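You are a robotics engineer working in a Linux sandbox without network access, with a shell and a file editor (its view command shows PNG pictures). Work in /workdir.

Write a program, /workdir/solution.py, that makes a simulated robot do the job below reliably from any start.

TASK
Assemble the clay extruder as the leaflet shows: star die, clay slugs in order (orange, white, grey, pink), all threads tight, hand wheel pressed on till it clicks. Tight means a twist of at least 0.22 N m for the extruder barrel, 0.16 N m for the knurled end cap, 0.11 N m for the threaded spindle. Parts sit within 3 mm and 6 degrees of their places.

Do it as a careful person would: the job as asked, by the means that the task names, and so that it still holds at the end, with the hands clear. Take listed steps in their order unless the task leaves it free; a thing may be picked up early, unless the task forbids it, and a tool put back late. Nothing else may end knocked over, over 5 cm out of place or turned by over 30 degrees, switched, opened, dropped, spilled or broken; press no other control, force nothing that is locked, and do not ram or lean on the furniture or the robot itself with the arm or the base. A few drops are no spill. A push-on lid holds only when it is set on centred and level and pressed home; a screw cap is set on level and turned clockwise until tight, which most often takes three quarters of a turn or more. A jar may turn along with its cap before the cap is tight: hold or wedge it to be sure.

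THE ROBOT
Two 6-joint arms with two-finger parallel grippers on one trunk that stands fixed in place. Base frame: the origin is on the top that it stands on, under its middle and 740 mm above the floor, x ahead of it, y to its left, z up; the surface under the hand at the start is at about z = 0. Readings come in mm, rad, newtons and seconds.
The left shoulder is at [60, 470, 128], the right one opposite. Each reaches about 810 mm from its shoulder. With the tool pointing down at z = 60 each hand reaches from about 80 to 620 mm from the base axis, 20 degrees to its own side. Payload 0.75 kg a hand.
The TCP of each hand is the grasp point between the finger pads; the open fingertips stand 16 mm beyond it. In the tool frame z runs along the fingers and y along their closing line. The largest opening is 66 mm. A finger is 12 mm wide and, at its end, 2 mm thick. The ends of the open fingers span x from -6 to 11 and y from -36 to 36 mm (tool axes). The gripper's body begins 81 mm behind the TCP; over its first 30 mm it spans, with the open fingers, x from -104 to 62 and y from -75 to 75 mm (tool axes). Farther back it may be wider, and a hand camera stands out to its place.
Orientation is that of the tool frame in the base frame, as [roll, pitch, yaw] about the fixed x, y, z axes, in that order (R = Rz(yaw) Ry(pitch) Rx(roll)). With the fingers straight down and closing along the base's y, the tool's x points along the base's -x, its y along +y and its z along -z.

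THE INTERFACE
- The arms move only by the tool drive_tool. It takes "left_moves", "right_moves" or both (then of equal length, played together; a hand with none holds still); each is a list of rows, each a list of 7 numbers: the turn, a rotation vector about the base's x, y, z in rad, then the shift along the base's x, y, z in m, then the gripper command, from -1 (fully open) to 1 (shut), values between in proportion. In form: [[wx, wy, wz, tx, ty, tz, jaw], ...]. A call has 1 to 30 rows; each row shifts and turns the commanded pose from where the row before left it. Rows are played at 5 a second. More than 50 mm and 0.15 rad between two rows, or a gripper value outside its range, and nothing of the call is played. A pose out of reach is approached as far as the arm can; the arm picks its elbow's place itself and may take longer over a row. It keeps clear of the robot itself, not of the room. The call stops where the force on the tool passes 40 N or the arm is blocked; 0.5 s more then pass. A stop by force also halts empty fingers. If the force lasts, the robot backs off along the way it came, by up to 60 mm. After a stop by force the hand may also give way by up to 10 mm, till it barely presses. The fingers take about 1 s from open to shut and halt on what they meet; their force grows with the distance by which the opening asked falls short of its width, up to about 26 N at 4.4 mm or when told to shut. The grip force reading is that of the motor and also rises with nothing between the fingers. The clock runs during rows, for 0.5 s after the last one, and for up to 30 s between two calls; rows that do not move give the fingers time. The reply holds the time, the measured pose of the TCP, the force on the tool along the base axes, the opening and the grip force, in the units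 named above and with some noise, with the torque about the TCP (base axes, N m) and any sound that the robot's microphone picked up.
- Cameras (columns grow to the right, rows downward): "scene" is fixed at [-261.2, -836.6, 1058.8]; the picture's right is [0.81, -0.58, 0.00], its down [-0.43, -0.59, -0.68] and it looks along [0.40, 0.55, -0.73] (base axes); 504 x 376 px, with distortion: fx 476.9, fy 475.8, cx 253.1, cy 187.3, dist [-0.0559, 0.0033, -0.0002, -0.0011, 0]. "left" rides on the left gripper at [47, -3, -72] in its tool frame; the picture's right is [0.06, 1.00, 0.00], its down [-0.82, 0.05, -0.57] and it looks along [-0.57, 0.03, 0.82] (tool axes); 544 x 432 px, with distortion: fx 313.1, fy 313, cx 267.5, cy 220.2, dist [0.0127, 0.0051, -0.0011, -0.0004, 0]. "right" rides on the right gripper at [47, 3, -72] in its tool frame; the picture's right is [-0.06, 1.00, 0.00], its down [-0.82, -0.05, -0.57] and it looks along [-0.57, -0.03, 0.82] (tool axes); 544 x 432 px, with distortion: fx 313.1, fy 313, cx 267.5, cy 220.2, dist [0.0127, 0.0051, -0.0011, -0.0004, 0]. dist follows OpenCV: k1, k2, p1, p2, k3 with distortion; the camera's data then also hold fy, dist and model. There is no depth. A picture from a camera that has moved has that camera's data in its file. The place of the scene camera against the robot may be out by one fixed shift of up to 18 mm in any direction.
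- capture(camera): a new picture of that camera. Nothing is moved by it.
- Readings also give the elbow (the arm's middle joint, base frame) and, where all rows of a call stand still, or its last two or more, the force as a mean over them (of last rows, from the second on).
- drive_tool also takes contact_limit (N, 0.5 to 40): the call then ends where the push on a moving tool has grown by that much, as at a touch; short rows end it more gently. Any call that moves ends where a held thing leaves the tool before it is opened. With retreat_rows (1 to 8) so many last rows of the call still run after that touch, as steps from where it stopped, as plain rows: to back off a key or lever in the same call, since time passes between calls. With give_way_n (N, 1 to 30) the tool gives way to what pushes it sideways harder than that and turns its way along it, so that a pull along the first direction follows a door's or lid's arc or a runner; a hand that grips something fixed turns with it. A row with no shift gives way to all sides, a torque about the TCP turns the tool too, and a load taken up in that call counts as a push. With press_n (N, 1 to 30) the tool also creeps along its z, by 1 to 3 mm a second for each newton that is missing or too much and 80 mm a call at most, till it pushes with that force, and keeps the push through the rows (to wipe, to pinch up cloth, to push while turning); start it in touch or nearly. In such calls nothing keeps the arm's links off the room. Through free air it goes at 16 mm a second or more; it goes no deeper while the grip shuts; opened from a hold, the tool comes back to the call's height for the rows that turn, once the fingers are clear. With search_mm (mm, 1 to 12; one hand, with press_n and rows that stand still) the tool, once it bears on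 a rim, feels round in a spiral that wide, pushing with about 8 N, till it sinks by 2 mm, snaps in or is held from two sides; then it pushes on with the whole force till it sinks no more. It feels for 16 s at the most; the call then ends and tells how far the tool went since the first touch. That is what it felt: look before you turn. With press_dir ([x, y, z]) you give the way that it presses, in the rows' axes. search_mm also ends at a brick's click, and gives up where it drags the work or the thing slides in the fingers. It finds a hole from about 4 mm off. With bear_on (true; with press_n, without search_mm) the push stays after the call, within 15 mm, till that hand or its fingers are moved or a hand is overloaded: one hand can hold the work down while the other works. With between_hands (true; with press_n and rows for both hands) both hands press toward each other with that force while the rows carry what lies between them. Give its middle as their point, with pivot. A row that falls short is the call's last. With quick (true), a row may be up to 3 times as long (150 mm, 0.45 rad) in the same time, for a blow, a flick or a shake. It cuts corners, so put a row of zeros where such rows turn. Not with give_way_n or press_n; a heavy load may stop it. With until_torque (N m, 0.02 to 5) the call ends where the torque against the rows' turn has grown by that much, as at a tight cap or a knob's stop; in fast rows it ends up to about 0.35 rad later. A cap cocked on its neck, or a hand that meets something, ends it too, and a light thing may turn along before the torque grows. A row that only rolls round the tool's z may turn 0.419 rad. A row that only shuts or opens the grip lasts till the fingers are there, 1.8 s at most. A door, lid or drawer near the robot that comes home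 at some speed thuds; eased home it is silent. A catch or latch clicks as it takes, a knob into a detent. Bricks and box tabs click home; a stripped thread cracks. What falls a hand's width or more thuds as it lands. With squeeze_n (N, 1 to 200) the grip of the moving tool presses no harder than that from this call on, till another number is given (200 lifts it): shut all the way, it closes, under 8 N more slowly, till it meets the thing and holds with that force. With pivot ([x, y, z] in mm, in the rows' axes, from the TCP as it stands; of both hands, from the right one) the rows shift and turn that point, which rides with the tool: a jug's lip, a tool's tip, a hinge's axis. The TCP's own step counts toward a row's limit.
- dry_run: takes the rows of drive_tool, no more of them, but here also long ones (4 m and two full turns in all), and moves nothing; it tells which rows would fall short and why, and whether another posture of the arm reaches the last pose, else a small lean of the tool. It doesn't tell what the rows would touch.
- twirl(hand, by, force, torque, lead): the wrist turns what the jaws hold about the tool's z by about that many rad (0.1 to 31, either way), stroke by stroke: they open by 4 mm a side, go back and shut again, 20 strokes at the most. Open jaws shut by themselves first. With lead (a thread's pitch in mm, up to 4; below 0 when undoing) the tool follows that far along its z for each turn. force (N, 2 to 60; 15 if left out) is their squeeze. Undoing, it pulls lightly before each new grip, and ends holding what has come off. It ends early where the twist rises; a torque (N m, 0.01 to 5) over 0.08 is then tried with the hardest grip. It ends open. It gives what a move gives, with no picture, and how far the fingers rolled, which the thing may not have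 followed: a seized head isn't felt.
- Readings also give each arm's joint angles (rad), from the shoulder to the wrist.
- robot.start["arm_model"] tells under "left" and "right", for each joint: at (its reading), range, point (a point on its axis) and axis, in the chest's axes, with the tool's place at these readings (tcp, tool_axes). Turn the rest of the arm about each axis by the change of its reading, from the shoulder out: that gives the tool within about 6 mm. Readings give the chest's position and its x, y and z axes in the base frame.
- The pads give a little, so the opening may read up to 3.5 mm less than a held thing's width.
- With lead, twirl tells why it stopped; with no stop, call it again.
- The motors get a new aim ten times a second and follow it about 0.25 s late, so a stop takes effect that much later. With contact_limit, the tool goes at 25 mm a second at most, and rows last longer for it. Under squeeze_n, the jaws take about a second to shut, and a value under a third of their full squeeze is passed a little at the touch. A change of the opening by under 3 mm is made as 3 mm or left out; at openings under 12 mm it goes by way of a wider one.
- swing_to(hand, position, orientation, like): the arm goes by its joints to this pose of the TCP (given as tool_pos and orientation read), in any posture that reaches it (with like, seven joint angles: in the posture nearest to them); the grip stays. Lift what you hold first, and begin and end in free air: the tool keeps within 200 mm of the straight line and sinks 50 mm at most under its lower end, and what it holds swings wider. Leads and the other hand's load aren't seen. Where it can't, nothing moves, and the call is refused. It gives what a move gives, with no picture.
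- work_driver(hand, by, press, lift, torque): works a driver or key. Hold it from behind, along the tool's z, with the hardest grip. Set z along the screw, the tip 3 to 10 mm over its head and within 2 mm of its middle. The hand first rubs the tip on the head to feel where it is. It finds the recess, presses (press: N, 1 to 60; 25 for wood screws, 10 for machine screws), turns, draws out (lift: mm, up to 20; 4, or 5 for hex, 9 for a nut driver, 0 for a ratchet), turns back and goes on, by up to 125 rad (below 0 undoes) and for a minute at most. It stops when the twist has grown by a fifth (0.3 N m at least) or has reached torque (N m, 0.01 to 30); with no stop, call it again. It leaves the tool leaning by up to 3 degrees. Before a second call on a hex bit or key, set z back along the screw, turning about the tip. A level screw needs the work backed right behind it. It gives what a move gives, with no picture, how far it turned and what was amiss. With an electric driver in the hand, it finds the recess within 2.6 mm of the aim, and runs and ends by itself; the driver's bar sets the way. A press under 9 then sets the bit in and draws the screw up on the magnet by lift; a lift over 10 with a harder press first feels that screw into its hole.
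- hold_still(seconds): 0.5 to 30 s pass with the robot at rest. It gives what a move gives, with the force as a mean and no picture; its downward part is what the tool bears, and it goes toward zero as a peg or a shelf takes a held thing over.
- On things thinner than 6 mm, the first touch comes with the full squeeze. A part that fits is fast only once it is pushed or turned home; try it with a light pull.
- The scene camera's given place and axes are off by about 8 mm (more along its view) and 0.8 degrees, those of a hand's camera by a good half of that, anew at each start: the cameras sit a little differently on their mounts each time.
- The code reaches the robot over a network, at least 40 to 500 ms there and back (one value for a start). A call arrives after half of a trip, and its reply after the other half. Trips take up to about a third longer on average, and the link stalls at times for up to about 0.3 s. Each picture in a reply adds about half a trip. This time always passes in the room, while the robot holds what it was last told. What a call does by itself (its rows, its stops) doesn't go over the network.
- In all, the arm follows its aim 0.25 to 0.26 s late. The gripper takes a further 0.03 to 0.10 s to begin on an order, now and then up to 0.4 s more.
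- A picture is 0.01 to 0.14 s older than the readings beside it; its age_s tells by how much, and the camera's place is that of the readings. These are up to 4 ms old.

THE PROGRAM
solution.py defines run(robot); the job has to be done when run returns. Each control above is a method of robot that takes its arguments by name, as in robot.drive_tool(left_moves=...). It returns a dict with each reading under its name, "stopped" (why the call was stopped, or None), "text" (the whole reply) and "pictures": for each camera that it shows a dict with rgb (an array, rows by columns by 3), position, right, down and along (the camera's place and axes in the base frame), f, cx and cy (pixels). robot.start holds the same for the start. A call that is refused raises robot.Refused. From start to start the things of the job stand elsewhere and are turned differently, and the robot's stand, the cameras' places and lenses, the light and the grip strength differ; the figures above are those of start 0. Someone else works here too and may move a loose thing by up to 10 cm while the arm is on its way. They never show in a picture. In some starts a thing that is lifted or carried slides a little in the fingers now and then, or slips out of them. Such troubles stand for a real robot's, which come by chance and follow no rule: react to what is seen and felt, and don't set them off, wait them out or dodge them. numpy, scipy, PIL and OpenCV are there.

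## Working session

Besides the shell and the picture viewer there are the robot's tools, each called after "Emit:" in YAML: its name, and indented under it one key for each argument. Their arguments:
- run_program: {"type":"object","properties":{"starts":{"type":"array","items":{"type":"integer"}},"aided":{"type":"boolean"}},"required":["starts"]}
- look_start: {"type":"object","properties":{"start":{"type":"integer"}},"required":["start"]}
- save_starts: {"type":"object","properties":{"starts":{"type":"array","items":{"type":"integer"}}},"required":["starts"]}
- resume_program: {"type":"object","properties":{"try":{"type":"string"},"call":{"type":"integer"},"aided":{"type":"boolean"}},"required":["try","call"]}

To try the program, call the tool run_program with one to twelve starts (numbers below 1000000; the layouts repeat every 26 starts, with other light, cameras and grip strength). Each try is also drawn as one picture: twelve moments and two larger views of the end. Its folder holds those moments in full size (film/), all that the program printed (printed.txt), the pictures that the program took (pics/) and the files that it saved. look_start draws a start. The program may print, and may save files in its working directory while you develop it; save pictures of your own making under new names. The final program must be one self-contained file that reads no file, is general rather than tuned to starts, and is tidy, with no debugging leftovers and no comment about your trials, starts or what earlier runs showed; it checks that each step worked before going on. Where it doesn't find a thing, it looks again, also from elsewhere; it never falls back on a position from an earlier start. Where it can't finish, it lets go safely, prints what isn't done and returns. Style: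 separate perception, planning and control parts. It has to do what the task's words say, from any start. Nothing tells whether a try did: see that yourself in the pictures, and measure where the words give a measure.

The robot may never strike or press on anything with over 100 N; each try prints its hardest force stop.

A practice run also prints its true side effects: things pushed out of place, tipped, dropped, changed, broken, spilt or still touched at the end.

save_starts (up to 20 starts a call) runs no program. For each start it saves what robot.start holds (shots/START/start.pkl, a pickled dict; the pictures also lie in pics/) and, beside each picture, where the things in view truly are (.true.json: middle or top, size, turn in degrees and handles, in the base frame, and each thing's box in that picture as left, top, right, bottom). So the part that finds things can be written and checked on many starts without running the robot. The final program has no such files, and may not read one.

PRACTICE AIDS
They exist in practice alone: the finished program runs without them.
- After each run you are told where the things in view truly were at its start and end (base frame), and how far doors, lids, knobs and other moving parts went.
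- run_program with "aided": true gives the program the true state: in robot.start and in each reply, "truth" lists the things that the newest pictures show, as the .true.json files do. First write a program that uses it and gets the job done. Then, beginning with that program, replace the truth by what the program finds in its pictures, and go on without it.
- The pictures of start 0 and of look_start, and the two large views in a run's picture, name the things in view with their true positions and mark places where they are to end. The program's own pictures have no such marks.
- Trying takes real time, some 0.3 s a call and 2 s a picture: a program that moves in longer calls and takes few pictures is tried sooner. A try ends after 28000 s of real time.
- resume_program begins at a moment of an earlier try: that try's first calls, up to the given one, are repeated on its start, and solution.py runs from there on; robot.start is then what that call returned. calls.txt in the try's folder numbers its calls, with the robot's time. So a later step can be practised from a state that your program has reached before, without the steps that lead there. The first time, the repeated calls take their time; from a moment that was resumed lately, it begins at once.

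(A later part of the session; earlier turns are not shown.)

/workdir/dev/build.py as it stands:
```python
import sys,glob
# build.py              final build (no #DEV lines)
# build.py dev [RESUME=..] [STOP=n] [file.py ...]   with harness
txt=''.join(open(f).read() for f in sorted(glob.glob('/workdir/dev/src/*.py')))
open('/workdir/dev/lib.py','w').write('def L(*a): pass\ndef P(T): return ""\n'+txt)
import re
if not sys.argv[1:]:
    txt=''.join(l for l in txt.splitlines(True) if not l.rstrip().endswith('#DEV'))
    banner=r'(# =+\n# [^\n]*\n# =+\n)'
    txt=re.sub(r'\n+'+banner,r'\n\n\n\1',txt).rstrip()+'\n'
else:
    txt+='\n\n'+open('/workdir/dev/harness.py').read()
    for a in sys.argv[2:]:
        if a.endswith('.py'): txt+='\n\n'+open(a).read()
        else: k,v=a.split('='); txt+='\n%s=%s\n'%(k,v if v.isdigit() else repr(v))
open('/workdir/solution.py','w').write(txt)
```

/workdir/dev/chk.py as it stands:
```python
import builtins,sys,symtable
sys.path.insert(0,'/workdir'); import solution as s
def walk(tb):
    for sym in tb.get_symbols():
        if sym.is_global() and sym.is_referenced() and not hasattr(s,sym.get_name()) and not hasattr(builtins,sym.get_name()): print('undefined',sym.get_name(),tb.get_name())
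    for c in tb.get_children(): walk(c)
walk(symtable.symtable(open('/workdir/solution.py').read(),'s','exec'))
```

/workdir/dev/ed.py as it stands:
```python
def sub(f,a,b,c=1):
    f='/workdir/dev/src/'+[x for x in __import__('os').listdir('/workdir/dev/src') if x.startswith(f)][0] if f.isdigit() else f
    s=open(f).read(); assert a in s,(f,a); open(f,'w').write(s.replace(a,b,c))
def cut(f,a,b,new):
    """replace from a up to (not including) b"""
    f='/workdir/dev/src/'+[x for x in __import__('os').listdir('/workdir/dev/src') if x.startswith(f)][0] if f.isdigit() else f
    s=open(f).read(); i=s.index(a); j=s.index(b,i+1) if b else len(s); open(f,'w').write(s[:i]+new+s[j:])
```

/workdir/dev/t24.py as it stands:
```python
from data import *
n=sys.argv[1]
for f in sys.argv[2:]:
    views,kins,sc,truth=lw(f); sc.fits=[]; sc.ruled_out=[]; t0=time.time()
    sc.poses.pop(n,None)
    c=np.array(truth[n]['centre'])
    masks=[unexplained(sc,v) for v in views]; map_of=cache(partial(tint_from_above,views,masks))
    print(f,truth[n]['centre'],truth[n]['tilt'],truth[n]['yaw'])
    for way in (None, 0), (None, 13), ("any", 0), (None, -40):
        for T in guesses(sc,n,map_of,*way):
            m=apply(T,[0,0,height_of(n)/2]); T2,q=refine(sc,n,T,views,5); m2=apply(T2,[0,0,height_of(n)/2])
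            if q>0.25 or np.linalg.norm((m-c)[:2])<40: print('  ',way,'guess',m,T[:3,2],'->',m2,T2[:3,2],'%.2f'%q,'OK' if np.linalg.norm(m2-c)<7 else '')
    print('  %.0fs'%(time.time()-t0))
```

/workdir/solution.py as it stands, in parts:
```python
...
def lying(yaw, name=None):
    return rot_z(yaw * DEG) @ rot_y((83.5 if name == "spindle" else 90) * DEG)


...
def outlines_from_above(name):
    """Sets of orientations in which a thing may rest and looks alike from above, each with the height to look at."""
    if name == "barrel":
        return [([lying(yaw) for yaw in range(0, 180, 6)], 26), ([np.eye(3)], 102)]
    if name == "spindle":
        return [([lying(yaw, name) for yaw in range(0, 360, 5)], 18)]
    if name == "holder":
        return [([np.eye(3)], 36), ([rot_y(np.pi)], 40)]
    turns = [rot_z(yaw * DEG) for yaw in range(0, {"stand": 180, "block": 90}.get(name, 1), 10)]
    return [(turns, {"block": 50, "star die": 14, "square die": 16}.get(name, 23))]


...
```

```bash
cd /workdir/dev; cat src/30_things.py; sed -n 1,273p src/80_job.py
```

```text
# ======================================================================================
# Models: the things (each stands on its own z = 0, with its axis along z)
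# ======================================================================================

BOARD = np.array([330.0, 880.0, 9.0])
SLUGS = ("orange slug", "white slug", "grey slug", "pink slug")
SHAPES = {
    "board": [box((-165, 165), (-440, 440), (0, 9))],
    "leaflet": [Solid([(x, y, z) for x, z in ((0, 0), (195, 0), (195, 265)) for y in (-210, 210)])],
    "block": [box((-40, 40), (-40, 40), (0, 45), rims=[ring(5.3, 45)])],
    "stand": [box((-69.3, 69.3), (-59, 59), (0, 10)),
              Solid(np.vstack([ring(32, 10), ring(32, 44)]), rims=[ring(23.7, 44, 6) @ rot_z(30 * DEG)])],
    "holder": [turned([(22, 16.8), (22, 34), (21.2, 35)], rims=[(19, 35), (10.5, 0)])],
    **dict.fromkeys(("star die", "square die"), [turned([(16, 0), (17, 1), (17, 8), (16, 9)], rims=[(16, 0), (16, 9)])]),
    "barrel": [turned([(16.55, 0), (17.1, 2.5), (17.1, 92.5), (16.55, 95)], rims=[(15.3, 0), (15.3, 95)],
                      bands=[(17.1, 10.7), (17.1, 84.3)])],
    **dict.fromkeys(SLUGS, [turned([(12.45, 0), (14.2, 4), (14.7, 8), (14.2, 12), (12.45, 16)])]),
    "piston": [turned([(13.6, 0), (14, 1.3), (14, 16.7), (13, 18)])],
    "cap": [turned([(22.3, 0), (22.3, 21.5), (21.3, 23)], rims=[(6.6, 23), (18.95, 0)])],
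    "spindle": [turned([(3.5, 0), (4.8, 2), (4.8, 82)]), turned([(13, 82), (14, 83), (14, 95), (13, 96)], rims=[(13, 96)]),
                turned([(4.7, 96), (4.7, 107), (3.8, 108)], rims=[(3.8, 108)])],
    "wheel": [turned([(27, 0), (27, 13.2), (22, 17), (5, 19)])],
}
BARREL_MOUTHS = [cylinder(15.3, 0, 1)], [cylinder(15.3, 94, 95)]
HOLDER_SOLE, HOLDER_BORE = [cylinder(20, 0, 1)], [cylinder(10.5, 0, 0.1)]
BALANCE = {"barrel": 47.5, "spindle": 71.0}  # where the long parts have their centres of mass


def height_of(name):
    return max(solid.high[2] for solid in SHAPES[name])


def upended(name, T):
    """The pose of a thing in the same place with its ends swapped."""
    return T @ pose([0, 0, height_of(name)], rot_y(np.pi))


@dataclass(frozen=True)
class Part:
    """Where a part goes and how it is handled."""
    base: str  # what it goes in or on
    seat: float  # how high its foot ends over the stand's
    width: float  # between the pads
    height: float
    tips: float  # how high the fingertips stay when it is taken from above
    squeeze: float
    side_holds: tuple  # heights on its axis at which it can be taken from the side
    either_way_up: bool = False


@dataclass(frozen=True)
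class Thread:
    travel: float  # from where the part first rests to its seat
    pitch: float
    tight: float  # the twist that it must take, in N m
    firm: float  # a twist that it takes only at the very end of its thread


# In the leaflet's order.
PARTS = {
    "holder": Part("stand", 28, 44, 35, 21, 20, (25,)),
    "star die": Part("holder", 45, 34, 9, 4.8, 15, (4.5, 6.5), True),
    "barrel": Part("holder", 54, 34, 95, 70, 26, (60, 50, 70), True),
    **{name: Part("barrel", 54 + 16 * i, 27, 16, 4.5, 4, (8.5,), True) for i, name in enumerate(SLUGS)},
    "piston": Part("barrel", 118, 28, 18, 10.0, 15, (9,), True),
    "cap": Part("barrel", 139, 44.5, 23, 7, 20, (12,)),
    "spindle": Part("cap", 137, 28, 108, 80, 26, (89, 62, 50, 36)),
    "wheel": Part("spindle", 233, 54, 19, 3, 26, (8,)),
}
THREADS = {"barrel": Thread(6.5, 2, 0.22, 0.36), "cap": Thread(6, 2, 0.16, 0.34), "spindle": Thread(20.7, 5, 0.11, 0.22)}
SHAFT = 9.6  # the width of the spindle below its collar
BLOCK_FLOOR = 5.0  # how high the spindle's foot stands in the block


# ======================================================================================
# Control: finding, taking and setting down
# ======================================================================================

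# Where each hand looks at the table from: azimuth, radius, height, turn and lean.
SURVEY = [(0, 300, 250, 30, -15), (20, 300, 250, -30, -15), (20, 360, 250, 60, -30), (40, 420, 250, 60, -15),
          (40, 470, 250, 60, 0), (70, 300, 250, 30, -15), (70, 240, 250, 0, -15), (60, 360, 250, -60, -30)]


class Handling:
    """Both arms at work among the things on the table."""

    def __init__(self, robot):
        self.robot = robot  #DEV
        self.arms = {side: Arm(robot, side) for side in SIDES}
        self.fitter = self.arms["right"]
        self.scene = Scene()
        self.surveys = 0
        self.just_found = None  # a thing that was looked for from close by and not touched since

    @property
    def kins(self):
        return [arm.kin for arm in self.arms.values()]

    def arm_of(self, kin):
        return next(arm for arm in self.arms.values() if arm.kin is kin)

    @staticmethod
    def spheres(arm):
        hand = hand_spheres(max(arm.opening, (1 - arm.jaw) * FULL_OPENING / 2))
        return np.vstack([hand, load_spheres(arm.load, arm.held)]) if arm.load else hand

    def route(self, arm, T, rest):
        for _ in range(3):
            arm.follow(plan_route(self.scene, arm.kin, arm.joints, arm.posture(T), self.spheres(arm)), rest=rest)
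            if np.linalg.norm((arm.tool - T)[:3, 3]) < 25:
                return
            L('  SHORT', P(T), rd(arm))  #DEV
        raise Trouble(f"the {arm.side} hand does not get to where it is sent")

    def park(self, arm):
        T = arm.kin.around_shoulder(-5 * DEG, 260, 270)
        if np.linalg.norm(arm.tool[:3, 3] - T[:3, 3]) > 40:
            self.route(arm, T, 0)

    def travel(self, arm, T, rest=2):
        """Takes a hand through free air to a pose, with the other one out of the way."""
        for other in self.arms.values():
            if other is not arm:
                self.park(other)
        self.route(arm, T, rest)

    def views_from(self, arm, poses):
        arm.set_jaw(FULL_OPENING)
        views = []
        for T in poses:
            if arm.kin.reaches(T) and min(self.scene.room(arm.kin, arm.posture(T), self.spheres(arm))) > 15:
                self.travel(arm, T)
                views.append(arm.look())
        return views

    def survey(self):
        """Pictures of the whole table, from other places each time."""
        swing = (0, 10, -10)[self.surveys % 3]
        self.surveys += 1
        return [view for arm in self.arms.values() for view in self.views_from(arm, [
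            arm.kin.around_shoulder((azimuth + swing) * DEG, radius, height, (turn - 2 * swing) * DEG, lean * DEG)
            for azimuth, radius, height, turn, lean in SURVEY])]

    def get_bearings(self):
        """Calibrates the arms and finds all the things."""
        scene = self.scene = Scene()
        for arm in self.arms.values():
            arm.kin.forget_calibration()
        views = self.survey()
        keep_views(self, views, 'survey')  #DEV
        scene.poses["board"] = find_board(calibrate(views), views)
        leaflet = find_leaflet(views)
        if leaflet is not None:
            scene.poses["leaflet"] = leaflet
        self.look_for(scene.loose(), views)
        self.fitter = min(self.arms.values(), key=lambda arm: arm.kin.bearing(scene.middle("block"))[1])

    def look_for(self, names, views):
        """Finds things in some views; for those that are missing it looks over the table again."""
        scene = self.scene
        for surveys_left in (2, 1, 0):
            find_things(scene, views, names)
            report(self, names)  #DEV
            if len(views) > 5:
                scene.clutter = find_clutter(scene, views)
            names = [name for name in names if name not in scene.poses and name != "square die"]
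            if not names or not surveys_left:
                break
            if len(views) > 5:
                scene.ruled_out = []
            views.clear()
            views += self.survey()
            keep_views(self, views, 'again')  #DEV
        if set(names) - set(PARTS):
            raise Trouble(f"the {' and the '.join(names)} cannot be seen")

    def look_near(self, name):
        """Looks for a thing about the place where it was last seen."""
        point = self.scene.middle(name)
        arm = min(self.arms.values(), key=lambda a: a.kin.bearing(point)[1])
        views = self.views_from(arm, list(outlooks(self.scene, arm.kin, point)))
        keep_views(self, views, 'near')  #DEV
        self.look_for([name], views)
        self.just_found = name

    def close_look(self, arm, name, T):
        """A thing's pose as the hand sees it from just before it; None if it was elsewhere and had to be found anew."""
        view, trusted, self.just_found = arm.look(), self.just_found == name, None
        seen, quality = refine(self.scene, name, T, [view], 4, doubt=0.0 if trusted else 0.8)
        L('hover', name, arm.side, P(arm.tool), 'seen', P(seen), 'moved', (seen - T)[:3, 3], 'q %.2f' % quality, tr(self, name))  #DEV
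        show(view, [(SHAPES[name], seen)], 'hover_' + name)  #DEV
        if quality > 0.3 and abs(seen[:3, 2] @ T[:3, 2]) > 0.96:
            return seen
        if trusted and quality > 0.12:
            return T
        if trusted:
            self.scene.ruled_out.append((name, self.scene.middle(name)))
        self.look_near(name)
        return None

    def pick(self, name, grasp):
        """Takes a part and lifts it clear; False if it does not lie as the grasp was planned."""
        arm, scene, part = self.arm_of(grasp.kin), self.scene, PARTS[name]
        arm.set_jaw(grasp.opening)
        self.travel(arm, backed_off(grasp.tool, HOVER))
        planned = grasp.tool @ grasp.held
        T = self.close_look(arm, name, planned)
        if T is None:
            return False
        scene.poses[name] = T = pose(T[:3, 3], turn_onto(planned[:3, 2], T[:3, 2]) @ planned[:3, :3])
        tool = T @ inverse(grasp.held)
        if np.linalg.norm((tool - grasp.tool)[:3, 3]) > 7 or angle_between(tool[:3, 2], grasp.tool[:3, 2]) > 8 * DEG:
            return False
        arm.glide(backed_off(tool, 12))
        arm.settle(tool, within=1.0)
        held = inverse(arm.tool) @ T
        arm.grip(0, squeeze_n=part.squeeze)
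        L('  gripped', arm.opening, arm.reply[arm.side + '_grasp_force'], 'held', P(held), tr(self, name))  #DEV
        scene.misgrips.pop(name, None)
        if abs(arm.opening + 0.8 - width_in_pads(name, held)) > 3:
            scene.misgrips[name] = tool[:3, 1]
            if arm.opening < 5:
                scene.ruled_out.append((name, scene.middle(name)))
            raise Trouble(f"the fingers closed to {arm.opening:.0f} mm, which is not the width of the {name}")
        view = self.lift(arm, name, held)
        if name == "holder":
            arm.held = inverse(view.tool) @ turn_to_corners(view.tool @ arm.held, [view])
            L('  hex yaw %.1f' % (np.degrees(yaw_of(arm.carried)) % 60), tr(self, name))  #DEV
        return True

    def lift(self, arm, name, held):
        """Lifts a gripped part clear, and returns a view of it in the fingers."""
        height = 75 if stands_in_block(self.scene, name) else 45
        arm.load, arm.held = name, held
        self.scene.remove(name)
        arm.rise(height)
        return self.check_hold(arm)

    @staticmethod
    def check_hold(arm):
        """Measures how the part sits in the fingers, and returns the view."""
        view = arm.look()
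        arm.held, support = fit_held(arm.load, arm.held, view)
        L('  in hand', P(arm.held), arm.held[:3, 2], '%.2f' % support, 'opening', arm.opening, 'at', P(arm.carried), tr(arm, arm.load))  #DEV
        show(view, [(SHAPES[arm.load], view.tool @ arm.held)], 'held_' + arm.load)  #DEV
        return view

    def release(self, arm, back=35):
        name, arm.load = arm.load, None
        self.scene.poses[name] = arm.tool @ arm.held
        arm.grip(opening_for(name))
        if back:
            arm.glide(backed_off(arm.tool, back))

    def aim(self, arm, base, turns):
        """Looks at a base from beside it: the pose, in one of some turns, that stands the held part on it."""
        scene, name = self.scene, arm.load
        place = plan_release(scene, arm.kin, name, arm.held, [pose(scene.top(base), R) for R in turns], [base])
        if place is None:
            raise Trouble(f"the hand cannot bring the {name} to the {base}")
        self.travel(arm, plan_side_look(scene, arm.kin, place @ inverse(arm.held), self.spheres(arm)))
        view = self.check_hold(arm)
        load = [(SHAPES[name], view.tool @ arm.held)]
        T, support = fit_mounted(scene, base, view, (3, 3, 1, 0, 0, 2 * (base not in PARTS)), load)
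        L('  aim', base, P(T), 'moved', (T - scene.poses[base])[:3, 3], '%.2f' % support, tr(self, base))  #DEV
        show(view, load + [(SHAPES[base], T)], 'aim_' + name)  #DEV
        if support < 0.2:
            raise Trouble(f"the {base} is not where it was")
        scene.move(base, T)
        return pose(apply(T, height_of(base) * UP), place[:3, :3])

    def lower(self, arm, place, height):
        """Brings the held part to some height over a place, with a last look at its hold on the way."""
        arm.glide(shifted(place, 12 * UP) @ inverse(arm.held), rest=1)
        self.check_hold(arm)
        arm.settle(shifted(place, height * UP) @ inverse(arm.held), way=UP)
        L('  lowered', rd(arm))  #DEV

    def set_down(self, arm, attitudes=ATTITUDES):
        """Puts the held part where the fitting arm can go on with it, in the first attitude that can be done."""
        scene, name = self.scene, arm.load
        for attitude in attitudes:
            place = plan_place(scene, arm.kin, name, arm.held, self.fitter.kin, attitude)
            if place is not None:
                break
        else:
            raise Trouble(f"there is no free place to set the {name} down")
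        L('set down', name, attitude, P(place), P(place @ inverse(arm.held)))  #DEV
        if name == "spindle" and attitude == "standing":
            self.lower(arm, self.aim(arm, "block", [place[:3, :3]]), 3)
            arm.press(3)
            L('  pressed', P(arm.carried), rd(arm))  #DEV
            if arm.carried[2, 3] > place[2, 3] + 8:
                raise Trouble("the spindle does not go into the block")
            place = pose([*scene.poses["block"][:2, 3], place[2, 3]], place[:3, :3])
        else:
            self.travel(arm, shifted(place, 30 * UP) @ inverse(arm.held))
            self.check_hold(arm)
            arm.glide(shifted(place, 10 * UP) @ inverse(arm.held))
            arm.settle(shifted(place, 0.7 * UP) @ inverse(arm.held), within=2.0, way=UP)
            place = shifted(place, (arm.carried - place)[:3, 3] * [1, 1, 0])
        self.release(arm)
        if attitude == "leaning":
            place = resting(name, apply(place, height_of(name) / 3 * UP), np.eye(3), scene.level(place[:3, 3]))
        scene.poses[name] = place

    def relay(self, name):
        """Moves a part to a better place or, if no hand gets to it, a part that crowds it."""
        scene = self.scene
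        for part in (name, *scene.neighbours(name)):
            grasp = plan_relay(scene, self.kins, self.fitter.kin, part)
            if grasp is not None:
                break
        else:
            scene.ruled_out.append((name, scene.middle(name)))  # it may be no more than a likeness
            raise Trouble(f"no hand can take the {name} where it lies")
        L('relay', part, 'tool', P(grasp.tool), 'held', P(grasp.held), grasp.opening)  #DEV
        if self.pick(part, grasp):
            self.set_down(self.arm_of(grasp.kin))

    def fetch(self, name):
        """Gets a part into the fitting hand, held squarely from above."""
        for _ in range(8):
            if name not in self.scene.poses:
                raise Trouble(f"the {name} cannot be seen")
            grasp = ready_grasp(self.scene, self.fitter.kin, name)
            if grasp is None:
                self.relay(name)
            elif self.pick(name, grasp):
                if held_squarely(name, self.fitter.held):
                    return
                self.set_down(self.fitter)
        raise Trouble(f"the {name} could not be taken squarely")

    def let_go(self, attitudes=ATTITUDES):
        """Sets down what is held and takes the hands clear."""
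        for arm in sorted(self.arms.values(), key=lambda arm: arm.tool[2, 3]):
            if not arm.load:
                arm.grip(max(arm.opening + 16, 30) if arm.opening > 5 else 0)
            if min(self.scene.room(arm.kin, arm.joints, self.spheres(arm))) < 15:
                arm.rise(55)
            if arm.load:
                self.check_hold(arm)
                self.set_down(arm, attitudes)
            self.park(arm)
```

```bash
cd /workdir/dev; python3 - <<'E'
from ed import *
sub('50','''        return [([lying(yaw, name) for yaw in range(0, 360, 5)], 18)]
''','''        return [([lying(yaw, name) for yaw in range(0, 360, 5)], 18), ([np.eye(3)], 102)]
''')
E
cp /workdir/solution.py /tmp/sol_before.py; python3 build.py dev; python3 t24.py spindle 068_start20/w145 068_start20/w146 068_start20/w147; python3 t24.py wheel 068_start18/w128 068_start18/w129
```

```text
068_start20/w145 [384.0, -221.0, 63.0] 0 42.0
   (None, 0) guess [ 385.  -222.5   63. ] [0. 0. 1.] -> [ 385.33 -222.81   62.79] [0. 0. 1.] 0.68 OK
   (None, 13) guess [ 387.5 -220.    63. ] [0. 0. 1.] -> [ 385.33 -222.8    62.79] [0. 0. 1.] 0.68 OK
   ('any', 0) guess [ 385.  -222.5   63. ] [0. 0. 1.] -> [ 385.33 -222.81   62.79] [0. 0. 1.] 0.68 OK
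  13s
068_start20/w146 [384.0, -221.0, 63.0] 0 42.0
   (None, 0) guess [ 385.  -222.5   63. ] [0. 0. 1.] -> [ 385.73 -223.13   62.6 ] [0. 0. 1.] 0.71 OK
   (None, 13) guess [ 387.5 -222.5   63. ] [0. 0. 1.] -> [ 385.73 -223.13   62.59] [0. 0. 1.] 0.71 OK
   ('any', 0) guess [ 385.  -222.5   63. ] [0. 0. 1.] -> [ 385.73 -223.13   62.6 ] [0. 0. 1.] 0.71 OK
   (None, -40) guess [ 380.   -222.5    19.66] [0.98 0.17 0.11] -> [ 386.39 -216.27   29.31] [ 0.94 -0.08  0.32] 0.07 
  17s
068_start20/w147 [384.0, -221.0, 63.0] 0 42.0
   (None, 0) guess [ 387.5 -225.    63. ] [0. 0. 1.] -> [ 385.33 -223.01   62.69] [0. 0. 1.] 0.72 OK
   (None, 13) guess [ 385.  -222.5   63. ] [0. 0. 1.] -> [ 385.33 -223.01   62.69] [0. 0. 1.] 0.72 OK
   ('any', 0) guess [ 395.   -190.     19.66] [-0.17 -0.98  0.11] -> [ 396.58 -184.16   21.91] [-0.07 -0.99  0.13] 0.16 
   ('any', 0) guess [ 387.5 -225.    63. ] [0. 0. 1.] -> [ 385.33 -223.01   62.69] [0. 0. 1.] 0.72 OK
   (None, -40) guess [ 390.   -190.     29.66] [-0.17 -0.98  0.11] -> [ 396.68 -179.17   24.08] [-0.07 -1.   -0.  ] 0.13 
   (None, -40) guess [ 352.5  -217.5    19.66] [ 0.98 -0.17  0.11] -> [ 353.38 -213.49   25.18] [ 1.   -0.08  0.04] 0.14 
  22s
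068_start18/w128 [274.0, -124.0, 52.0] 70 -6.0
  5s
068_start18/w129 [274.0, -124.0, 52.0] 70 -6.0
  6s
```

```bash
cd /workdir/dev; grep -n "def level" -A16 src/*.py; grep -n "def stands_in_block" -A8 src/*.py; grep -n "def sunk" -A14 src/*.py; cat td.py; time python3 td.py '062_start*/w001'
```

```text
src/60_plan.py:94:    def level(self, point, name=None):
src/60_plan.py-95-        """The height at which a thing rests over a point."""
src/60_plan.py-96-        for under in ("stand", "block", "board") if name in PARTS else ("board",):
src/60_plan.py-97-            if under in self.poses and self.inside(under, point) > 0:
src/60_plan.py-98-                return self.poses[under][2, 3] + SHAPES[under][0].high[2]
src/60_plan.py-99-        return 0.0
src/60_plan.py-100-
src/60_plan.py-101-    def sunk(self, name, T):
src/60_plan.py-102-        """How deep a pose would have a loose part reach into the board or the stand's plate."""
src/60_plan.py-103-        corners = apply(T, np.vstack([solid.corners for solid in SHAPES[name]]))
src/60_plan.py-104-        return max([(SHAPES[under][0].high - np.abs(apply(inverse(self.poses[under]), corners))).min(1).max()
src/60_plan.py-105-                    for under in ("board", "stand") if under in self.poses and name in PARTS], default=0.0)
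src/60_plan.py-106-
src/60_plan.py-107-    def bodies(self, ignore=()):
src/60_plan.py-108-        things = [(SHAPES[name], T) for name, T in self.poses.items() if name not in (*ignore, "board")]
src/60_plan.py-109-        return things + [(POST, pose())] + [(ARM_FOOT, pose([60, y, 0])) for y in (-470, 470)]
src/60_plan.py-110-
src/60_plan.py:289:def stands_in_block(scene, name):
src/60_plan.py-290-    return "block" in scene.poses and np.linalg.norm(scene.poses[name][:3, 3] - scene.poses["block"][:3, 3]) < 15
src/60_plan.py-291-
src/60_plan.py-292-
src/60_plan.py-293-def ready_grasp(scene, kin, name):
src/60_plan.py-294-    """A grasp with which an arm can take a part straight to the extruder; None if there is none."""
src/60_plan.py-295-    if tilt_of(scene.poses[name]) > 6 * DEG:
src/60_plan.py-296-        return None
src/60_plan.py-297-    return next(find_grasps(scene, [kin], name, [(shifted(hold_from_above(name), SINKING * UP), 0.0)]), None)
src/60_plan.py:101:    def sunk(self, name, T):
src/60_plan.py-102-        """How deep a pose would have a loose part reach into the board or the stand's plate."""
src/60_plan.py-103-        corners = apply(T, np.vstack([solid.corners for solid in SHAPES[name]]))
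src/60_plan.py-104-        return max([(SHAPES[under][0].high - np.abs(apply(inverse(self.poses[under]), corners))).min(1).max()
src/60_plan.py-105-                    for under in ("board", "stand") if under in self.poses and name in PARTS], default=0.0)
src/60_plan.py-106-
src/60_plan.py-107-    def bodies(self, ignore=()):
src/60_plan.py-108-        things = [(SHAPES[name], T) for name, T in self.poses.items() if name not in (*ignore, "board")]
src/60_plan.py-109-        return things + [(POST, pose())] + [(ARM_FOOT, pose([60, y, 0])) for y in (-470, 470)]
src/60_plan.py-110-
src/60_plan.py-111-    def gaps(self, spheres, ignore=()):
src/60_plan.py-112-        """The least distance of some spheres from the things, and from the table or board."""
src/60_plan.py-113-        centres, radii = spheres[:, :3], spheres[:, 3]
src/60_plan.py-114-        to_things = 50.0
src/60_plan.py-115-        for shape, T in self.bodies(ignore):
from data import *
from multiprocessing import Pool
cv2.setNumThreads(1)
def check(sc,truth,names):
    names=[n for n in names if n in truth]
    d={n:sc.middle(n)-truth[n]['centre'] for n in names if n in sc.poses}
    sh=np.median(list(d.values()),0)*[1,1,0]; o=[]
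    for n in names:
        if n not in d: o.append(n+' MISSING'); continue
        e=d[n]-sh; t=np.degrees(tilt_of(sc.poses[n])); tt=truth[n]['tilt']; bad=np.linalg.norm(e)>9 or (min(abs(t-tt),abs(180-t-tt)) if n not in ('cap','holder','wheel') else abs(t-tt))>6
        if bad or sc.quality.get(n,1)<LOW: o.append('%s%s q%.2f %s'%('!!' if bad else '',n,sc.quality.get(n,0),'%s t%d/%d'%(np.round(e),t,tt) if bad else ''))
    return '; '.join(o)
LOW=0.4
def setup(f):
    V,k,sc,truth=lw(f)
    G=float(os.environ.get('GAIN',1))
    if G!=1: V=[View(dict(rgb=np.clip(v.rgb*G,0,255).astype(np.uint8),f=v.focal[0],fy=v.focal[1],cx=v.middle[0]+.5,cy=v.middle[1]+.5,dist=v.dist),v.kin,v.read_joints,v.opening) for v in V]
    if f.endswith('survey.pkl'): sc.poses['board']=find_board(sc.specks,V)
    if 'leaflet' not in sc.poses:
        l=find_leaflet(V)
        if l is not None: sc.poses['leaflet']=l
    sc.quality={}; sc.fits=[]
    return V,sc,truth
def rivals(sc,truth):
    o={}
    for n,T,q in sc.fits:
        m=apply(T,[0,0,height_of(n)/2]); near=min(truth,key=lambda k:np.linalg.norm(m-truth[k]['centre'])); d=np.linalg.norm(m-truth[near]['centre'])
        if (d>20 or TINTS.get(near)!=TINTS[n]) and q>0.35: o[n]=max(o.get(n,(0,)),(round(q,2),near if d<40 else str(np.round(m))))
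    return ' RIVALS '+' '.join('%s %s %s,'%(n,*v) for n,v in o.items()) if o else ''
def one(f):
    V,sc,truth=setup(f); t1=time.time(); names=sc.loose()
    for n in names:
        if n!='stand' or not sc.assembled: sc.poses.pop(n,None)
    find_things(sc,V,names); t2=time.time(); sc.clutter=find_clutter(sc,V)
    pickle.dump(sc.__dict__,open(f[:-4]+'.sc','wb'))
    return '%s %.0fs %s %s c%d'%(f[14:].split('_s')[0]+'_'+f.split('start')[1][:-4].replace('_again','').replace('_survey',''),t2-t1,check(sc,truth,names)+rivals(sc,truth),np.abs(np.diff(sc.__dict__.get('lights',[0,0]))),len(sc.clutter)//3)
if __name__=='__main__':
    fs=[f for a in sys.argv[1:] for f in sorted(glob.glob('/workdir/runs/'+a+'*.pkl')) if 'near' not in f and '/w0' in f or '/w1' in f and 'near' not in f]
    with Pool(2) as p:
        for r in p.imap(one,fs): print(r,flush=True)
062_10/w001 30s  [0.28] c56
062_11/w001 26s  [0.26] c43
062_12/w001 32s  [0.07] c43
062_13/w001 31s  RIVALS white slug 0.37 spindle, grey slug 0.37 spindle, [0.35] c57
062_14/w001 30s  [0.32] c26
062_15/w001 36s  [0.24] c41
062_8/w001 32s !!orange slug q0.62 [ 1. -0. -2.] t23/38 [0.29] c59
062_9/w001 29s  [0.24] c35
real	2m13.712s
user	4m3.857s
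sys	0m1.122s
```

```bash
cd /workdir/dev; python3 build.py; cd ..; awk 'length>130{print FILENAME": "FNR": "length": "$0}' solution.py; grep -n "DEV\|truth\|pickle\|open(" solution.py; python3 -m pyflakes solution.py 2>&1 | head; wc solution.py; sed -n 1,45p solution.py; cd dev; python3 chk.py | grep -v " top$"
```

```text
solution.py: 1629: 131:         if self.load and (self.opening < width_in_pads(self.load, self.held) / 2 or "left the tool" in str(self.reply["stopped"])):
python3.13: No module named pyflakes
  2328  14231 114260 solution.py
"""Assembles the clay extruder with two arms and their hand cameras.

The file has four parts: models (geometry, robot, things), perception, planning and control.
Lengths are in mm, angles in rad, poses are 4 x 4 matrices in the base frame.
"""
import heapq
import itertools
import math
from dataclasses import dataclass
from functools import cache, cached_property, lru_cache, partial

import cv2
import numpy as np
from scipy.optimize import least_squares
from scipy.spatial import ConvexHull
from scipy.spatial.distance import cdist
from scipy.spatial.transform import Rotation


class Trouble(Exception):
    """A step did not work; the message tells what was seen or felt."""


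# ======================================================================================
# Models: geometry
# ======================================================================================

DEG = np.pi / 180
UP = np.array([0.0, 0.0, 1.0])


def rot_y(a):
    c, s = math.cos(a), math.sin(a)
    return np.array([[c, 0, s], [0, 1, 0], [-s, 0, c]])


def rot_z(a):
    c, s = math.cos(a), math.sin(a)
    return np.array([[c, -s, 0], [s, c, 0], [0, 0, 1]])


def rot_vec(w):
    return cv2.Rodrigues(np.asarray(w, float))[0]
```

```bash
cd /workdir/dev; cat src/70_arm.py; cat src/90_assembly.py
```

```text
# ======================================================================================
# Control: one arm
# ======================================================================================

# How far a joint's aim must lead it, at least, before friction lets it go.
DEAD_BAND = np.array([0.21, 0.40, 0.26, 0.075, 0.075, 0.2]) * DEG
# How far the joints hang below their aims under the arm's weight.
SAG = np.array([0, 0.75, 0.4, 0, 0, 0]) * DEG


class Arm:
    """Moves one arm in calibrated coordinates and makes up for its joints' friction."""

    def __init__(self, robot, side):
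        self.robot, self.side = robot, side
        self.kin = Kinematics(side, robot.start)
        self.jaw = -1.0
        self.load, self.held = None, None  # the name of what it holds, and its pose in the tool frame
        self.lead = np.zeros(6)  # where each joint's aim lies within its dead band
        self.take(robot.start)

    def take(self, reply):
        self.reply = reply
        R = Rotation.from_euler("xyz", reply[self.side + "_orientation"]).as_matrix()
        read = np.delete(reply[self.side + "_joint angles"], 2)
        from_pose = self.kin.joints(pose(reply[self.side + "_tool_pos"], R))
        agree = from_pose is not None and np.abs(from_pose - read).max() < 0.02
        self.read_joints = from_pose if agree else read

    @property
    def joints(self):
        return self.read_joints + self.kin.offsets

    @property
    def tool(self):
        return self.kin.tool(self.joints)

    @property
    def carried(self):
        """The pose of the held part."""
        return self.tool @ self.held

    @property
    def opening(self):
        return self.reply[self.side + "_gripper_width"]

    @property
    def twist(self):
        """The torque that holds against a clockwise turn."""
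        return self.reply[self.side + "_moment"][2]

    def send(self, rows, **options):
        """Plays rows; tells whether a stop that was asked for ended them."""
        rows = [[*map(float, row), float(self.jaw)] for row in rows]
        self.take(self.robot.drive_tool(**{self.side + "_moves": rows}, **options))
        if self.load and (self.opening < width_in_pads(self.load, self.held) / 2 or "left the tool" in str(self.reply["stopped"])):
            name, self.load = self.load, None
            raise Trouble(f"the {name} slipped out of the {self.side} hand")
        if self.reply["stopped"] and "until_torque" not in options:
            raise Trouble(self.reply["stopped"])
        return bool(self.reply["stopped"])

    def still(self, count=1, **options):
        return self.send(np.zeros((count, 6)), **options)

    def set_jaw(self, opening):
        self.jaw = 1 - 2 * min(opening, FULL_OPENING) / FULL_OPENING

    def grip(self, opening, **options):
        self.set_jaw(opening)
        self.still(2, **options)

    def play(self, moves, rest=0, **options):
        """Plays a row for each joint move (all counted from here), then rest rows that stand still."""
        moves = np.vstack([np.zeros(6), moves])
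        poses = [self.kin.tool(q) for q in self.read_joints + self.lead - SAG + moves]
        rows = []
        for a, b, step in zip(poses, poses[1:], np.diff(moves, axis=0)):
            turn, shift = vec_rot(b[:3, :3] @ a[:3, :3].T), (b[:3, 3] - a[:3, 3]) / 1000
            parts = 1 + int(max(np.linalg.norm(turn) / (0.149 if step[:5].any() else 0.41), np.linalg.norm(shift) / 0.049))
            rows += [np.r_[turn, shift] / parts] * parts
            self.lead = np.clip(self.lead + step, -DEAD_BAND, DEAD_BAND)
        rows += [np.zeros(6)] * rest
        return any(self.send(rows[i:i + 30], **options) for i in range(0, len(rows), 30))

    def follow(self, path, pace=45.0, rest=0, **options):
        """Runs along a list of postures, starting and ending gently; pace is mm a row."""
        corners = np.array([self.joints, *path])
        dense = [corners[0]]
        for a, b in zip(corners, corners[1:]):
            dense.extend(np.linspace(a, b, 2 + int(np.abs(b - a).max() / 0.03))[1:])
        poses = np.array([self.kin.tool(q) for q in dense])
        shifts = np.linalg.norm(np.diff(poses[:, :3, 3], axis=0), axis=1)
        turns = np.linalg.norm(vec_rot(poses[1:, :3, :3] @ poses[:-1, :3, :3].transpose(0, 2, 1)), axis=1)
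        effort = np.r_[0, np.cumsum(np.maximum(shifts / pace, turns / 0.135) + 1e-9)]
        steps = np.arange(int(effort[-1]) + 3)
        speeds = np.minimum(1, 0.45 * (1 + np.minimum(steps, steps[::-1])))
        marks = np.cumsum(speeds) / speeds.sum() * effort[-1]
        moves = np.array([np.interp(marks, effort, q) for q in np.transpose(dense)]).T - corners[0]
        lead, leads = self.lead, []
        for step in np.diff(moves, axis=0, prepend=0):
            lead = np.clip(lead + step * 6, -DEAD_BAND, DEAD_BAND)
            leads.append(lead - self.lead)
        return self.play(moves + leads, rest, **options)

    def posture(self, T):
        q = self.kin.joints(T)
        if q is None or self.kin.to_limits(q) < 0:
            raise Trouble(f"the {self.side} arm cannot reach {np.round(T[:3, 3])}")
        return q

    def glide(self, T, pace=20.0, **options):
        """Moves in a straight line."""
        return self.follow([self.posture(step) for step in between(self.tool, T, 15.0)], pace, **options)

    def rise(self, height):
        """Moves straight up, or where the joints forbid that, swings up about the shoulder."""
        steps = [self.kin.joints(T) for T in between(self.tool, shifted(self.tool, height * UP), 15.0)]
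        if any(q is None or self.kin.to_limits(q) < 0 for q in steps):
            steps = [self.joints - [0, height / self.kin.bearing(self.tool[:3, 3])[1], 0, 0, 0, 0]]
        self.follow(steps, 20.0, rest=1)

    def settle(self, T, within=0.5, way=None):
        """Brings the TCP, or the foot of what is held, to its place in T, from behind or from a given way.

        Joints that slide slowly stop where they should, so each try is a short stroke of them all.
        """
        goal, point = self.posture(T), self.held[:3, 3] if self.load else np.zeros(3)
        stroke = self.posture(backed_off(T, 8) if way is None else shifted(T, 8 * way)) - goal
        way = np.where(stroke < 0, -1, 1)
        stroke = way * np.maximum(np.abs(stroke), 3 * DEAD_BAND + 0.5 * DEG)
        misses = []
        for slack in within + 0.15 * np.arange(8):
            end = goal - self.joints - way * DEAD_BAND - self.lead
            self.play([(end + stroke) / 2, *np.linspace(end + stroke, end, 10)], rest=1)
            miss = apply(T, point) - apply(self.tool, point)
            L('    settle', self.side, len(misses), miss, np.degrees(goal - self.joints), -way)  #DEV
            if np.hypot(*miss[:2]) < slack and abs(miss[2]) < 0.6 + slack:
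                break
            misses.append(miss)
            if len(misses) > 2 and miss @ misses[-2] > 4.5 ** 2:
                raise Trouble(f"something holds the {self.side} hand {np.linalg.norm(miss):.0f} mm off its place")

    def roll(self, to, step=0.4, rest=1, **options):
        """Rolls the wrist alone to an angle. The other joints slip to their aims meanwhile."""
        by = to - self.joints[5]
        stopped = self.play(np.linspace(0, [0, 0, 0, 0, 0, by], 2 + int(abs(by) / step))[1:], rest, **options)
        if abs(by) > 2:
            self.lead[:5] = 0
        return stopped

    def turn(self, by, step, rest=1, **options):
        """Turns what is held clockwise about the upright through its foot."""
        angles = np.linspace(0, -by, 2 + int(abs(by) / step))[1:]
        return self.play([self.posture(spun(self.tool, a, self.carried[:3, 3])) - self.joints for a in angles], rest, **options)

    def press(self, force, most=45.0):
        """Lets what is held sink under a light push until it rests, or has gone so far."""
        start = height = self.tool[2, 3]
        for _ in range(8):
            self.still(8, press_n=force, press_dir=[0, 0, -1])
            height, before = self.tool[2, 3], height
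            if before - height < 1 or start - height > most:
                break

    def look(self):
        picture = self.robot.capture(camera=self.side)["pictures"][self.side]
        return View(picture, self.kin, self.read_joints, self.opening)


# ======================================================================================
# Control: the steps of the leaflet
# ======================================================================================

STROKE = 2.5  # the wrist rolls from minus this to this for each stroke on a thread
TRIES = 8


class Assembly(Handling):
    grey_below = 0.03  # a pale slug that is darker than this in the hand is the grey one
    pulls = 0  # each try to pull a part out of a tube comes from another side

    def place_stand(self):
        """Slides the stand to where the fitting arm gets upright over it, after clearing its way."""
        scene = self.scene
        for _ in range(16):
            start = scene.poses["stand"][:3, 3]
            if can_build(scene, self.fitter.kin, start):
                scene.reserved = np.array([[*start[:2], 95]])
                return
            goal, in_way = plan_slide(scene, self.fitter.kin)
            L('slide', start, goal, in_way)  #DEV
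            scene.reserved = np.c_[np.linspace(start, goal, 8)[:, :2], np.full(8, 95)]
            if in_way:
                self.relay(in_way[0])
            else:
                self.push_stand(goal)
        raise Trouble("the stand could not be brought within reach")

    def push_stand(self, goal):
        scene = self.scene
        kin, tool, way = plan_push(scene, self.kins, goal)
        arm = self.arm_of(kin)
        arm.set_jaw(0)
        self.travel(arm, shifted(tool, HOVER * UP))
        seen = self.close_look(arm, "stand", scene.poses["stand"])
        if seen is None:
            return
        tool = shifted(tool, (seen - scene.poses["stand"])[:3, 3])
        scene.move("stand", seen)
        arm.glide(shifted(tool, 22 * UP))
        arm.settle(shifted(tool, 12 * UP), within=2.0)
        arm.glide(tool)
        end, start, way = shifted(tool, way + POCKET_PLAY * unit(way)), arm.tool[:3, 3], unit(way)
        for _ in range(int(np.linalg.norm(end[:3, 3] - start) / 20) + 2):
            left = (end - arm.tool)[:3, 3] @ way
            if left < 10:
                break
            step = shifted(end, -max(0.0, left - 30) * way + (arm.tool - end)[2, 3] * UP)
            arm.glide(step, pace=8.0, press_n=4, press_dir=[0, 0, -1])
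            L('  push', left, rd(arm), np.degrees(arm.tool[:2, 2]))  #DEV
        gone = (arm.tool[:3, 3] - start) @ way
        arm.still(10, press_n=1, press_dir=way.tolist())
        L('  eased', rd(arm), np.degrees(arm.tool[:2, 2]))  #DEV
        scene.move("stand", shifted(seen, max(0.0, gone - POCKET_PLAY) * way))
        over = shifted(pose(arm.tool[:3, 3], tool[:3, :3]), 50 * UP)
        for _ in range(2):
            arm.glide(over)
            L('  out', rd(arm), np.degrees(arm.tool[:2, 2]))  #DEV
        self.look_near("stand")
        self.just_found = None

    def offer(self, name, height):
        """Fetches a part and holds it at some height over the top of its base."""
        arm, base = self.fitter, PARTS[name].base
        spins = yaw_of(self.scene.poses["stand"]) + (30 + 60 * np.arange(6)) * DEG if name == "holder" else SPINS
        for _ in range(4):
            self.fetch(name)
            place = self.aim(arm, base, [rot_z(spin) for spin in spins])
            if name == "white slug":
                self.make_sure_of_white()
            if arm.load == name and held_squarely(name, arm.held):
                return self.lower(arm, place, height)
            L('SLID', name)  #DEV
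            self.set_down(arm)
        raise Trouble(f"the {name} keeps sliding in the fingers")

    def make_sure_of_white(self):
        """Swaps the names of the pale slugs if the one that was taken for white proves grey in the open light."""
        arm, scene = self.fitter, self.scene
        shade = shade_in_hand(arm.carried, arm.look())
        L('  shade %.2f' % shade)  #DEV
        if shade < self.grey_below and "grey slug" in scene.poses:
            self.grey_below = shade - 0.03
            scene.poses["white slug"], arm.load = scene.remove("grey slug"), "grey slug"

    def come_down(self, point, opening, turn=0.0):
        """Brings the fingertips down to a point of the extruder's axis."""
        arm = self.fitter
        tool = pose(point, pointing_down(arm.kin.bearing(point)[0] + turn)) @ pose([-PAD_X * (not opening), 0, -FINGERTIP])
        arm.set_jaw(opening)
        self.travel(arm, shifted(tool, 45 * UP))
        arm.glide(shifted(tool, 12 * UP))
        arm.settle(tool, within=0.8)

    def height_over_seat(self, name):
        return self.fitter.carried[2, 3] - self.scene.seat(name)[2, 3]

    def gauge(self, name):
        """Measures in a picture how far a part of the extruder stands above its seat."""
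        scene, view = self.scene, self.fitter.look()
        T, support = fit_mounted(scene, name, view, (1.5, 1.5, 2.5, 0, 0, 0))
        L('  gauge', name, (T - scene.seat(name))[:3, 3], 'was %.1f' % scene.assembled[name], '%.2f' % support, tr(self, name))  #DEV
        show(view, [(SHAPES[name], T)], 'gauge_' + name)  #DEV
        if support > 0.2:
            scene.mount(name, T[2, 3] - scene.seat(name)[2, 3])
        return scene.assembled[name]

    def seat_holder(self):
        """Lowers the holder's hexagon into the stand, turning it on the rim until it drops."""
        arm = self.fitter
        self.offer("holder", 2)
        arm.press(4)
        for _ in range(32):
            L('  holder', self.height_over_seat('holder'), rd(arm))  #DEV
            if self.height_over_seat("holder") < 13:
                break
            arm.turn(0.039, 0.02, rest=2, press_n=4)
        else:
            raise Trouble("the holder does not go into the stand")
        self.release(arm, 40)
        self.scene.mount("holder")
        arm.still(2)
        if self.gauge("holder") > 2.5:
            raise Trouble("the holder has stuck above its seat")
        self.scene.mount("holder")

    def peek(self, name):
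        """Looks down a part's tube and tells whether the part lies at its seat."""
        arm, scene = self.fitter, self.scene
        self.travel(arm, plan_peek(scene, arm.kin, scene.top(PARTS[name].base), self.spheres(arm)))
        view = arm.look()
        L('  peek', name, tr(self, name))  #DEV
        show(view, [(SHAPES[name], scene.seat(name))], 'peek_' + name)  #DEV
        above = height_in_tube(scene, name, view)
        return above is not None and -11 < above < 8

    def pull_out(self, name):
        """Closes the fingers over a tube's mouth and lifts out a part that has caught there; tells whether one has."""
        arm = self.fitter
        self.pulls += 1
        self.come_down(self.scene.top(PARTS[name].base) + 2.5 * UP, opening_for(name), (0, 60, -60)[self.pulls % 3] * DEG)
        arm.grip(0, squeeze_n=PARTS[name].squeeze)
        L('NUDGE', name, arm.opening, tr(self, name))  #DEV
        if arm.opening > PARTS[name].width - 8:
            self.scene.poses[name] = arm.tool @ hold_from_above(name, 0.0)
            self.lift(arm, name, hold_from_above(name, 0.0))
            return True
        caught = arm.opening > 5
        arm.grip(opening_for(name))
        arm.rise(25)
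        return caught

    def put_in_mouth(self, name):
        """Holds a part in the mouth of its tube. The die and the piston are eased past the chamfer, on which they would tip."""
        arm = self.fitter
        self.offer(name, -2.5 if name in SLUGS else 1)
        if name == "piston":
            arm.glide(shifted(arm.tool, (FINGERTIP + 2.5 - arm.held[2, 3]) * UP), pace=2.0, rest=1)
            L('  piston in by', (self.scene.top("barrel") - arm.carried[:3, 3]), rd(arm))  #DEV
        if name == "star die":
            arm.press(2)
            L('  die in by', (self.scene.top("holder") - arm.carried[:3, 3])[2], rd(arm))  #DEV
            if arm.carried[2, 3] > self.scene.top("holder")[2] - 1.5:
                raise Trouble("the star die does not go into the holder")

    def drop_in(self, name):
        """Lets the die, a slug or the piston slide down into its tube; one that was lost may be in there already."""
        scene, offered, tube = self.scene, name in self.scene.poses, PARTS[name].base
        if offered:
            self.put_in_mouth(name)
            self.release(self.fitter, 25)
            scene.remove(name)
        if self.peek(name):
            return scene.mount(name)
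        if self.pull_out(name):
            raise Trouble(f"the {name} has caught in the mouth of the {tube}")
        if self.peek(name):
            return scene.mount(name)
        if offered:
            self.look_for([name], self.survey())
        if name in scene.poses or not offered:
            raise Trouble(f"the {name} is not in the {tube}")
        print(f"The {name} went into the {tube}, but is not seen to lie flat at its seat.")
        scene.mount(name)

    def start_thread(self, name):
        """Sets a threaded part on the start of its thread."""
        arm, thread = self.fitter, THREADS[name]
        self.offer(name, 2)
        arm.press(4)
        L('  rests', self.height_over_seat(name), rd(arm))  #DEV
        if self.height_over_seat(name) > thread.travel + 2.5:
            raise Trouble(f"the {name} does not reach its thread")
        above = min(thread.travel, max(0.0, self.height_over_seat(name) + 1.5))
        if name == "spindle":  # it would tip before its thread has caught
            above -= (STROKE - arm.joints[5]) * thread.pitch / (2 * np.pi)
            arm.turn(STROKE - arm.joints[5], 0.14)
        self.release(arm, 0)
        self.scene.mount(name, above)

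    def take_thread(self, name):
        """Winds the open hand back and closes it on the extruder's axis; tells how far the part has yet to go."""
        arm, scene = self.fitter, self.scene
        arm.grip(opening_for(name))
        arm.roll(-STROKE)
        above = self.gauge(name)
        axes = turn_onto(arm.tool[:3, 2], -UP) @ arm.tool[:3, :3]
        arm.settle(pose(shifted(scene.poses[name], (FINGERTIP + PARTS[name].tips) * UP)[:3, 3], axes), within=0.8)
        arm.grip(0, squeeze_n=15)
        if arm.opening < PARTS[name].width - 5:
            scene.remove(name)
            raise Trouble(f"the {name} is not on the {PARTS[name].base}")
        return above

    def tighten(self, name, friction):
        """Twists a seated part with the hardest grip until it is firm or the fingers slip; tells the twist that it took."""
        arm, twists, most = self.fitter, [], 0.0
        arm.grip(0, squeeze_n=200)
        while len(twists) < 24 and most < THREADS[name].firm:
            arm.roll(arm.joints[5] + 0.035, rest=2)
            twists.append(arm.twist - friction)
            most = max(most, np.median([0, 0, *twists][-3:]))
        L('  twists', np.array(twists), 'friction %.2f most %.2f' % (friction, most), tr(self, name))  #DEV
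        return most

    def run_down(self, name):
        """Turns a part down its thread, stroke by stroke, until it is tight; False if it only spins at its seat."""
        arm, scene, thread = self.fitter, self.scene, THREADS[name]
        frictions, stiff, idle = [], False, 0
        for _ in range(14):
            above = self.take_thread(name)
            if stiff and above > 2.5:
                raise Trouble(f"the {name} jams {above:.0f} mm above its seat")
            if stiff and self.tighten(name, np.median(frictions or 0.07)) > 1.05 * thread.tight:
                return True
            start = arm.joints[5]
            stiff = arm.roll(STROKE, 0.3, until_torque=0.09)
            L('  stroke', arm.joints[5] - start, stiff, rd(arm))  #DEV
            scene.mount(name, max(0.0, above - (arm.joints[5] - start) * thread.pitch / (2 * np.pi)))
            frictions += [] if stiff else [arm.twist]
            idle += above < 2 and not stiff
            if idle == 3:
                return False
        raise Trouble(f"the {name} does not get tight")

    def turn_over(self, name):
        """Takes off a part whose thread does not catch. Only one of the barrel's like ends does: it is the other."""
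        arm, scene = self.fitter, self.scene
        if PARTS[name].either_way_up:
            scene.poses[name], scene.ends_known[name] = upended(name, scene.poses[name]), -UP
        L('TURN OVER', name, tr(self, name))  #DEV
        arm.grip(0, squeeze_n=PARTS[name].squeeze)
        self.lift(arm, name, inverse(arm.tool) @ scene.poses[name])
        self.set_down(arm)

    def screw_in(self, name):
        """Screws a part tight. One that was lost may have fallen into its place."""
        arm, scene = self.fitter, self.scene
        if name not in scene.poses:
            scene.mount(name, THREADS[name].travel / 2)
        for _ in range(3):
            if name in scene.assembled:
                self.come_down(scene.poses[name][:3, 3] + (PARTS[name].tips + 3) * UP, opening_for(name))
            else:
                self.start_thread(name)
            if self.run_down(name):
                scene.mount(name)
                arm.grip(opening_for(name))
                return arm.glide(backed_off(arm.tool, 45))
            self.turn_over(name)
        raise Trouble(f"the thread of the {name} does not catch")

    def press_level(self, force):
        """Presses straight down and takes out the lean that the load gives the hand."""
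        arm = self.fitter
        level = pose(arm.tool[:3, 3], turn_onto(arm.tool[:3, 2], -UP) @ arm.tool[:3, :3])
        arm.play(np.linspace(0, arm.posture(level) - arm.joints, 3)[1:], 5, press_n=force, press_dir=[0, 0, -1])
        L('  press', force, arm.tool[2, 3] - FINGERTIP - self.scene.top('wheel')[2], rd(arm), arm.reply.get('heard'))  #DEV

    def snap_on_wheel(self):
        """Sets the wheel on the spindle and presses on its hub until it clicks. One that was lost may sit there."""
        arm, scene = self.fitter, self.scene
        if "wheel" in scene.poses and "wheel" not in scene.assembled:
            self.offer("wheel", 2)
            arm.press(3)
            if self.height_over_seat("wheel") > 6:
                raise Trouble("the wheel does not go over the spindle's end")
            self.release(arm, 45)
        scene.mount("wheel")
        self.come_down(scene.top("wheel") + 4 * UP, 0)
        arm.press(3, most=9)
        L('  on hub', arm.tool[2, 3] - FINGERTIP - scene.top('wheel')[2], rd(arm), tr(self, 'wheel'))  #DEV
        if arm.tool[2, 3] - FINGERTIP < scene.top("wheel")[2] - 4:
            scene.remove("wheel")
            raise Trouble("the wheel is not on the spindle")
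        for force in range(9, 31, 3):
            self.press_level(force)
            clicked = any(word in str(arm.reply.get("heard")) for word in ("snap", "click"))
            if clicked:
                break
        for easing in (*range(force - 5, 2, -5), 1):
            self.press_level(easing)
        arm.glide(shifted(arm.tool, 45 * UP))
        if not clicked:
            raise Trouble("the wheel did not click")

    def steps(self):
        """What is to be done, in order: the words for it and the means."""
        yield "find the parts", self.get_bearings
        yield "bring the stand within reach", self.place_stand
        yield "seat the die holder", self.seat_holder
        for name in list(PARTS)[1:-1]:
            if name in THREADS:
                yield f"screw the {name} tight", partial(self.screw_in, name)
            else:
                yield f"put the {name} in", partial(self.drop_in, name)
        yield "press the hand wheel on", self.snap_on_wheel

    def recover(self):
        """Frees the hands and looks where the loose things are now."""
        self.let_go()
        if "board" in self.scene.poses:
            views = self.survey()
            keep_views(self, views, 'recover')  #DEV
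            self.look_for(self.scene.loose(), views)

    def attempt(self, words, step):
        """Does a step, and tries it again after trouble; tells whether it was done."""
        for number in range(TRIES):
            try:
                if number:
                    self.recover()
                step()
                return True
            except Exception as trouble:  # a refused call or a failed computation counts as well
                print(f"Trouble with '{words}': {trouble}")
                L('TROUBLE', words, trouble, traceback.format_exc() if not isinstance(trouble, Trouble) else '')  #DEV
        return False


def run(robot):
    robot = Spy(robot)  #DEV
    job = Assembly(robot)
    job = dev_job(job)  #DEV
    steps = list(job.steps())
    steps = steps[job.done:]  #DEV
    while steps and job.attempt(*steps[0]):
        dev_done(job, steps[0][0])  #DEV
        del steps[0]
    for attitudes in (ATTITUDES, ATTITUDES[2:]):
        try:
            job.let_go(attitudes)
            break
        except Exception as trouble:
            print(f"Trouble with taking the hands clear: {trouble}")
    dev_end(job)  #DEV
    print("Not done: " + "; ".join(words for words, _ in steps) if steps else "The extruder is assembled.")
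```

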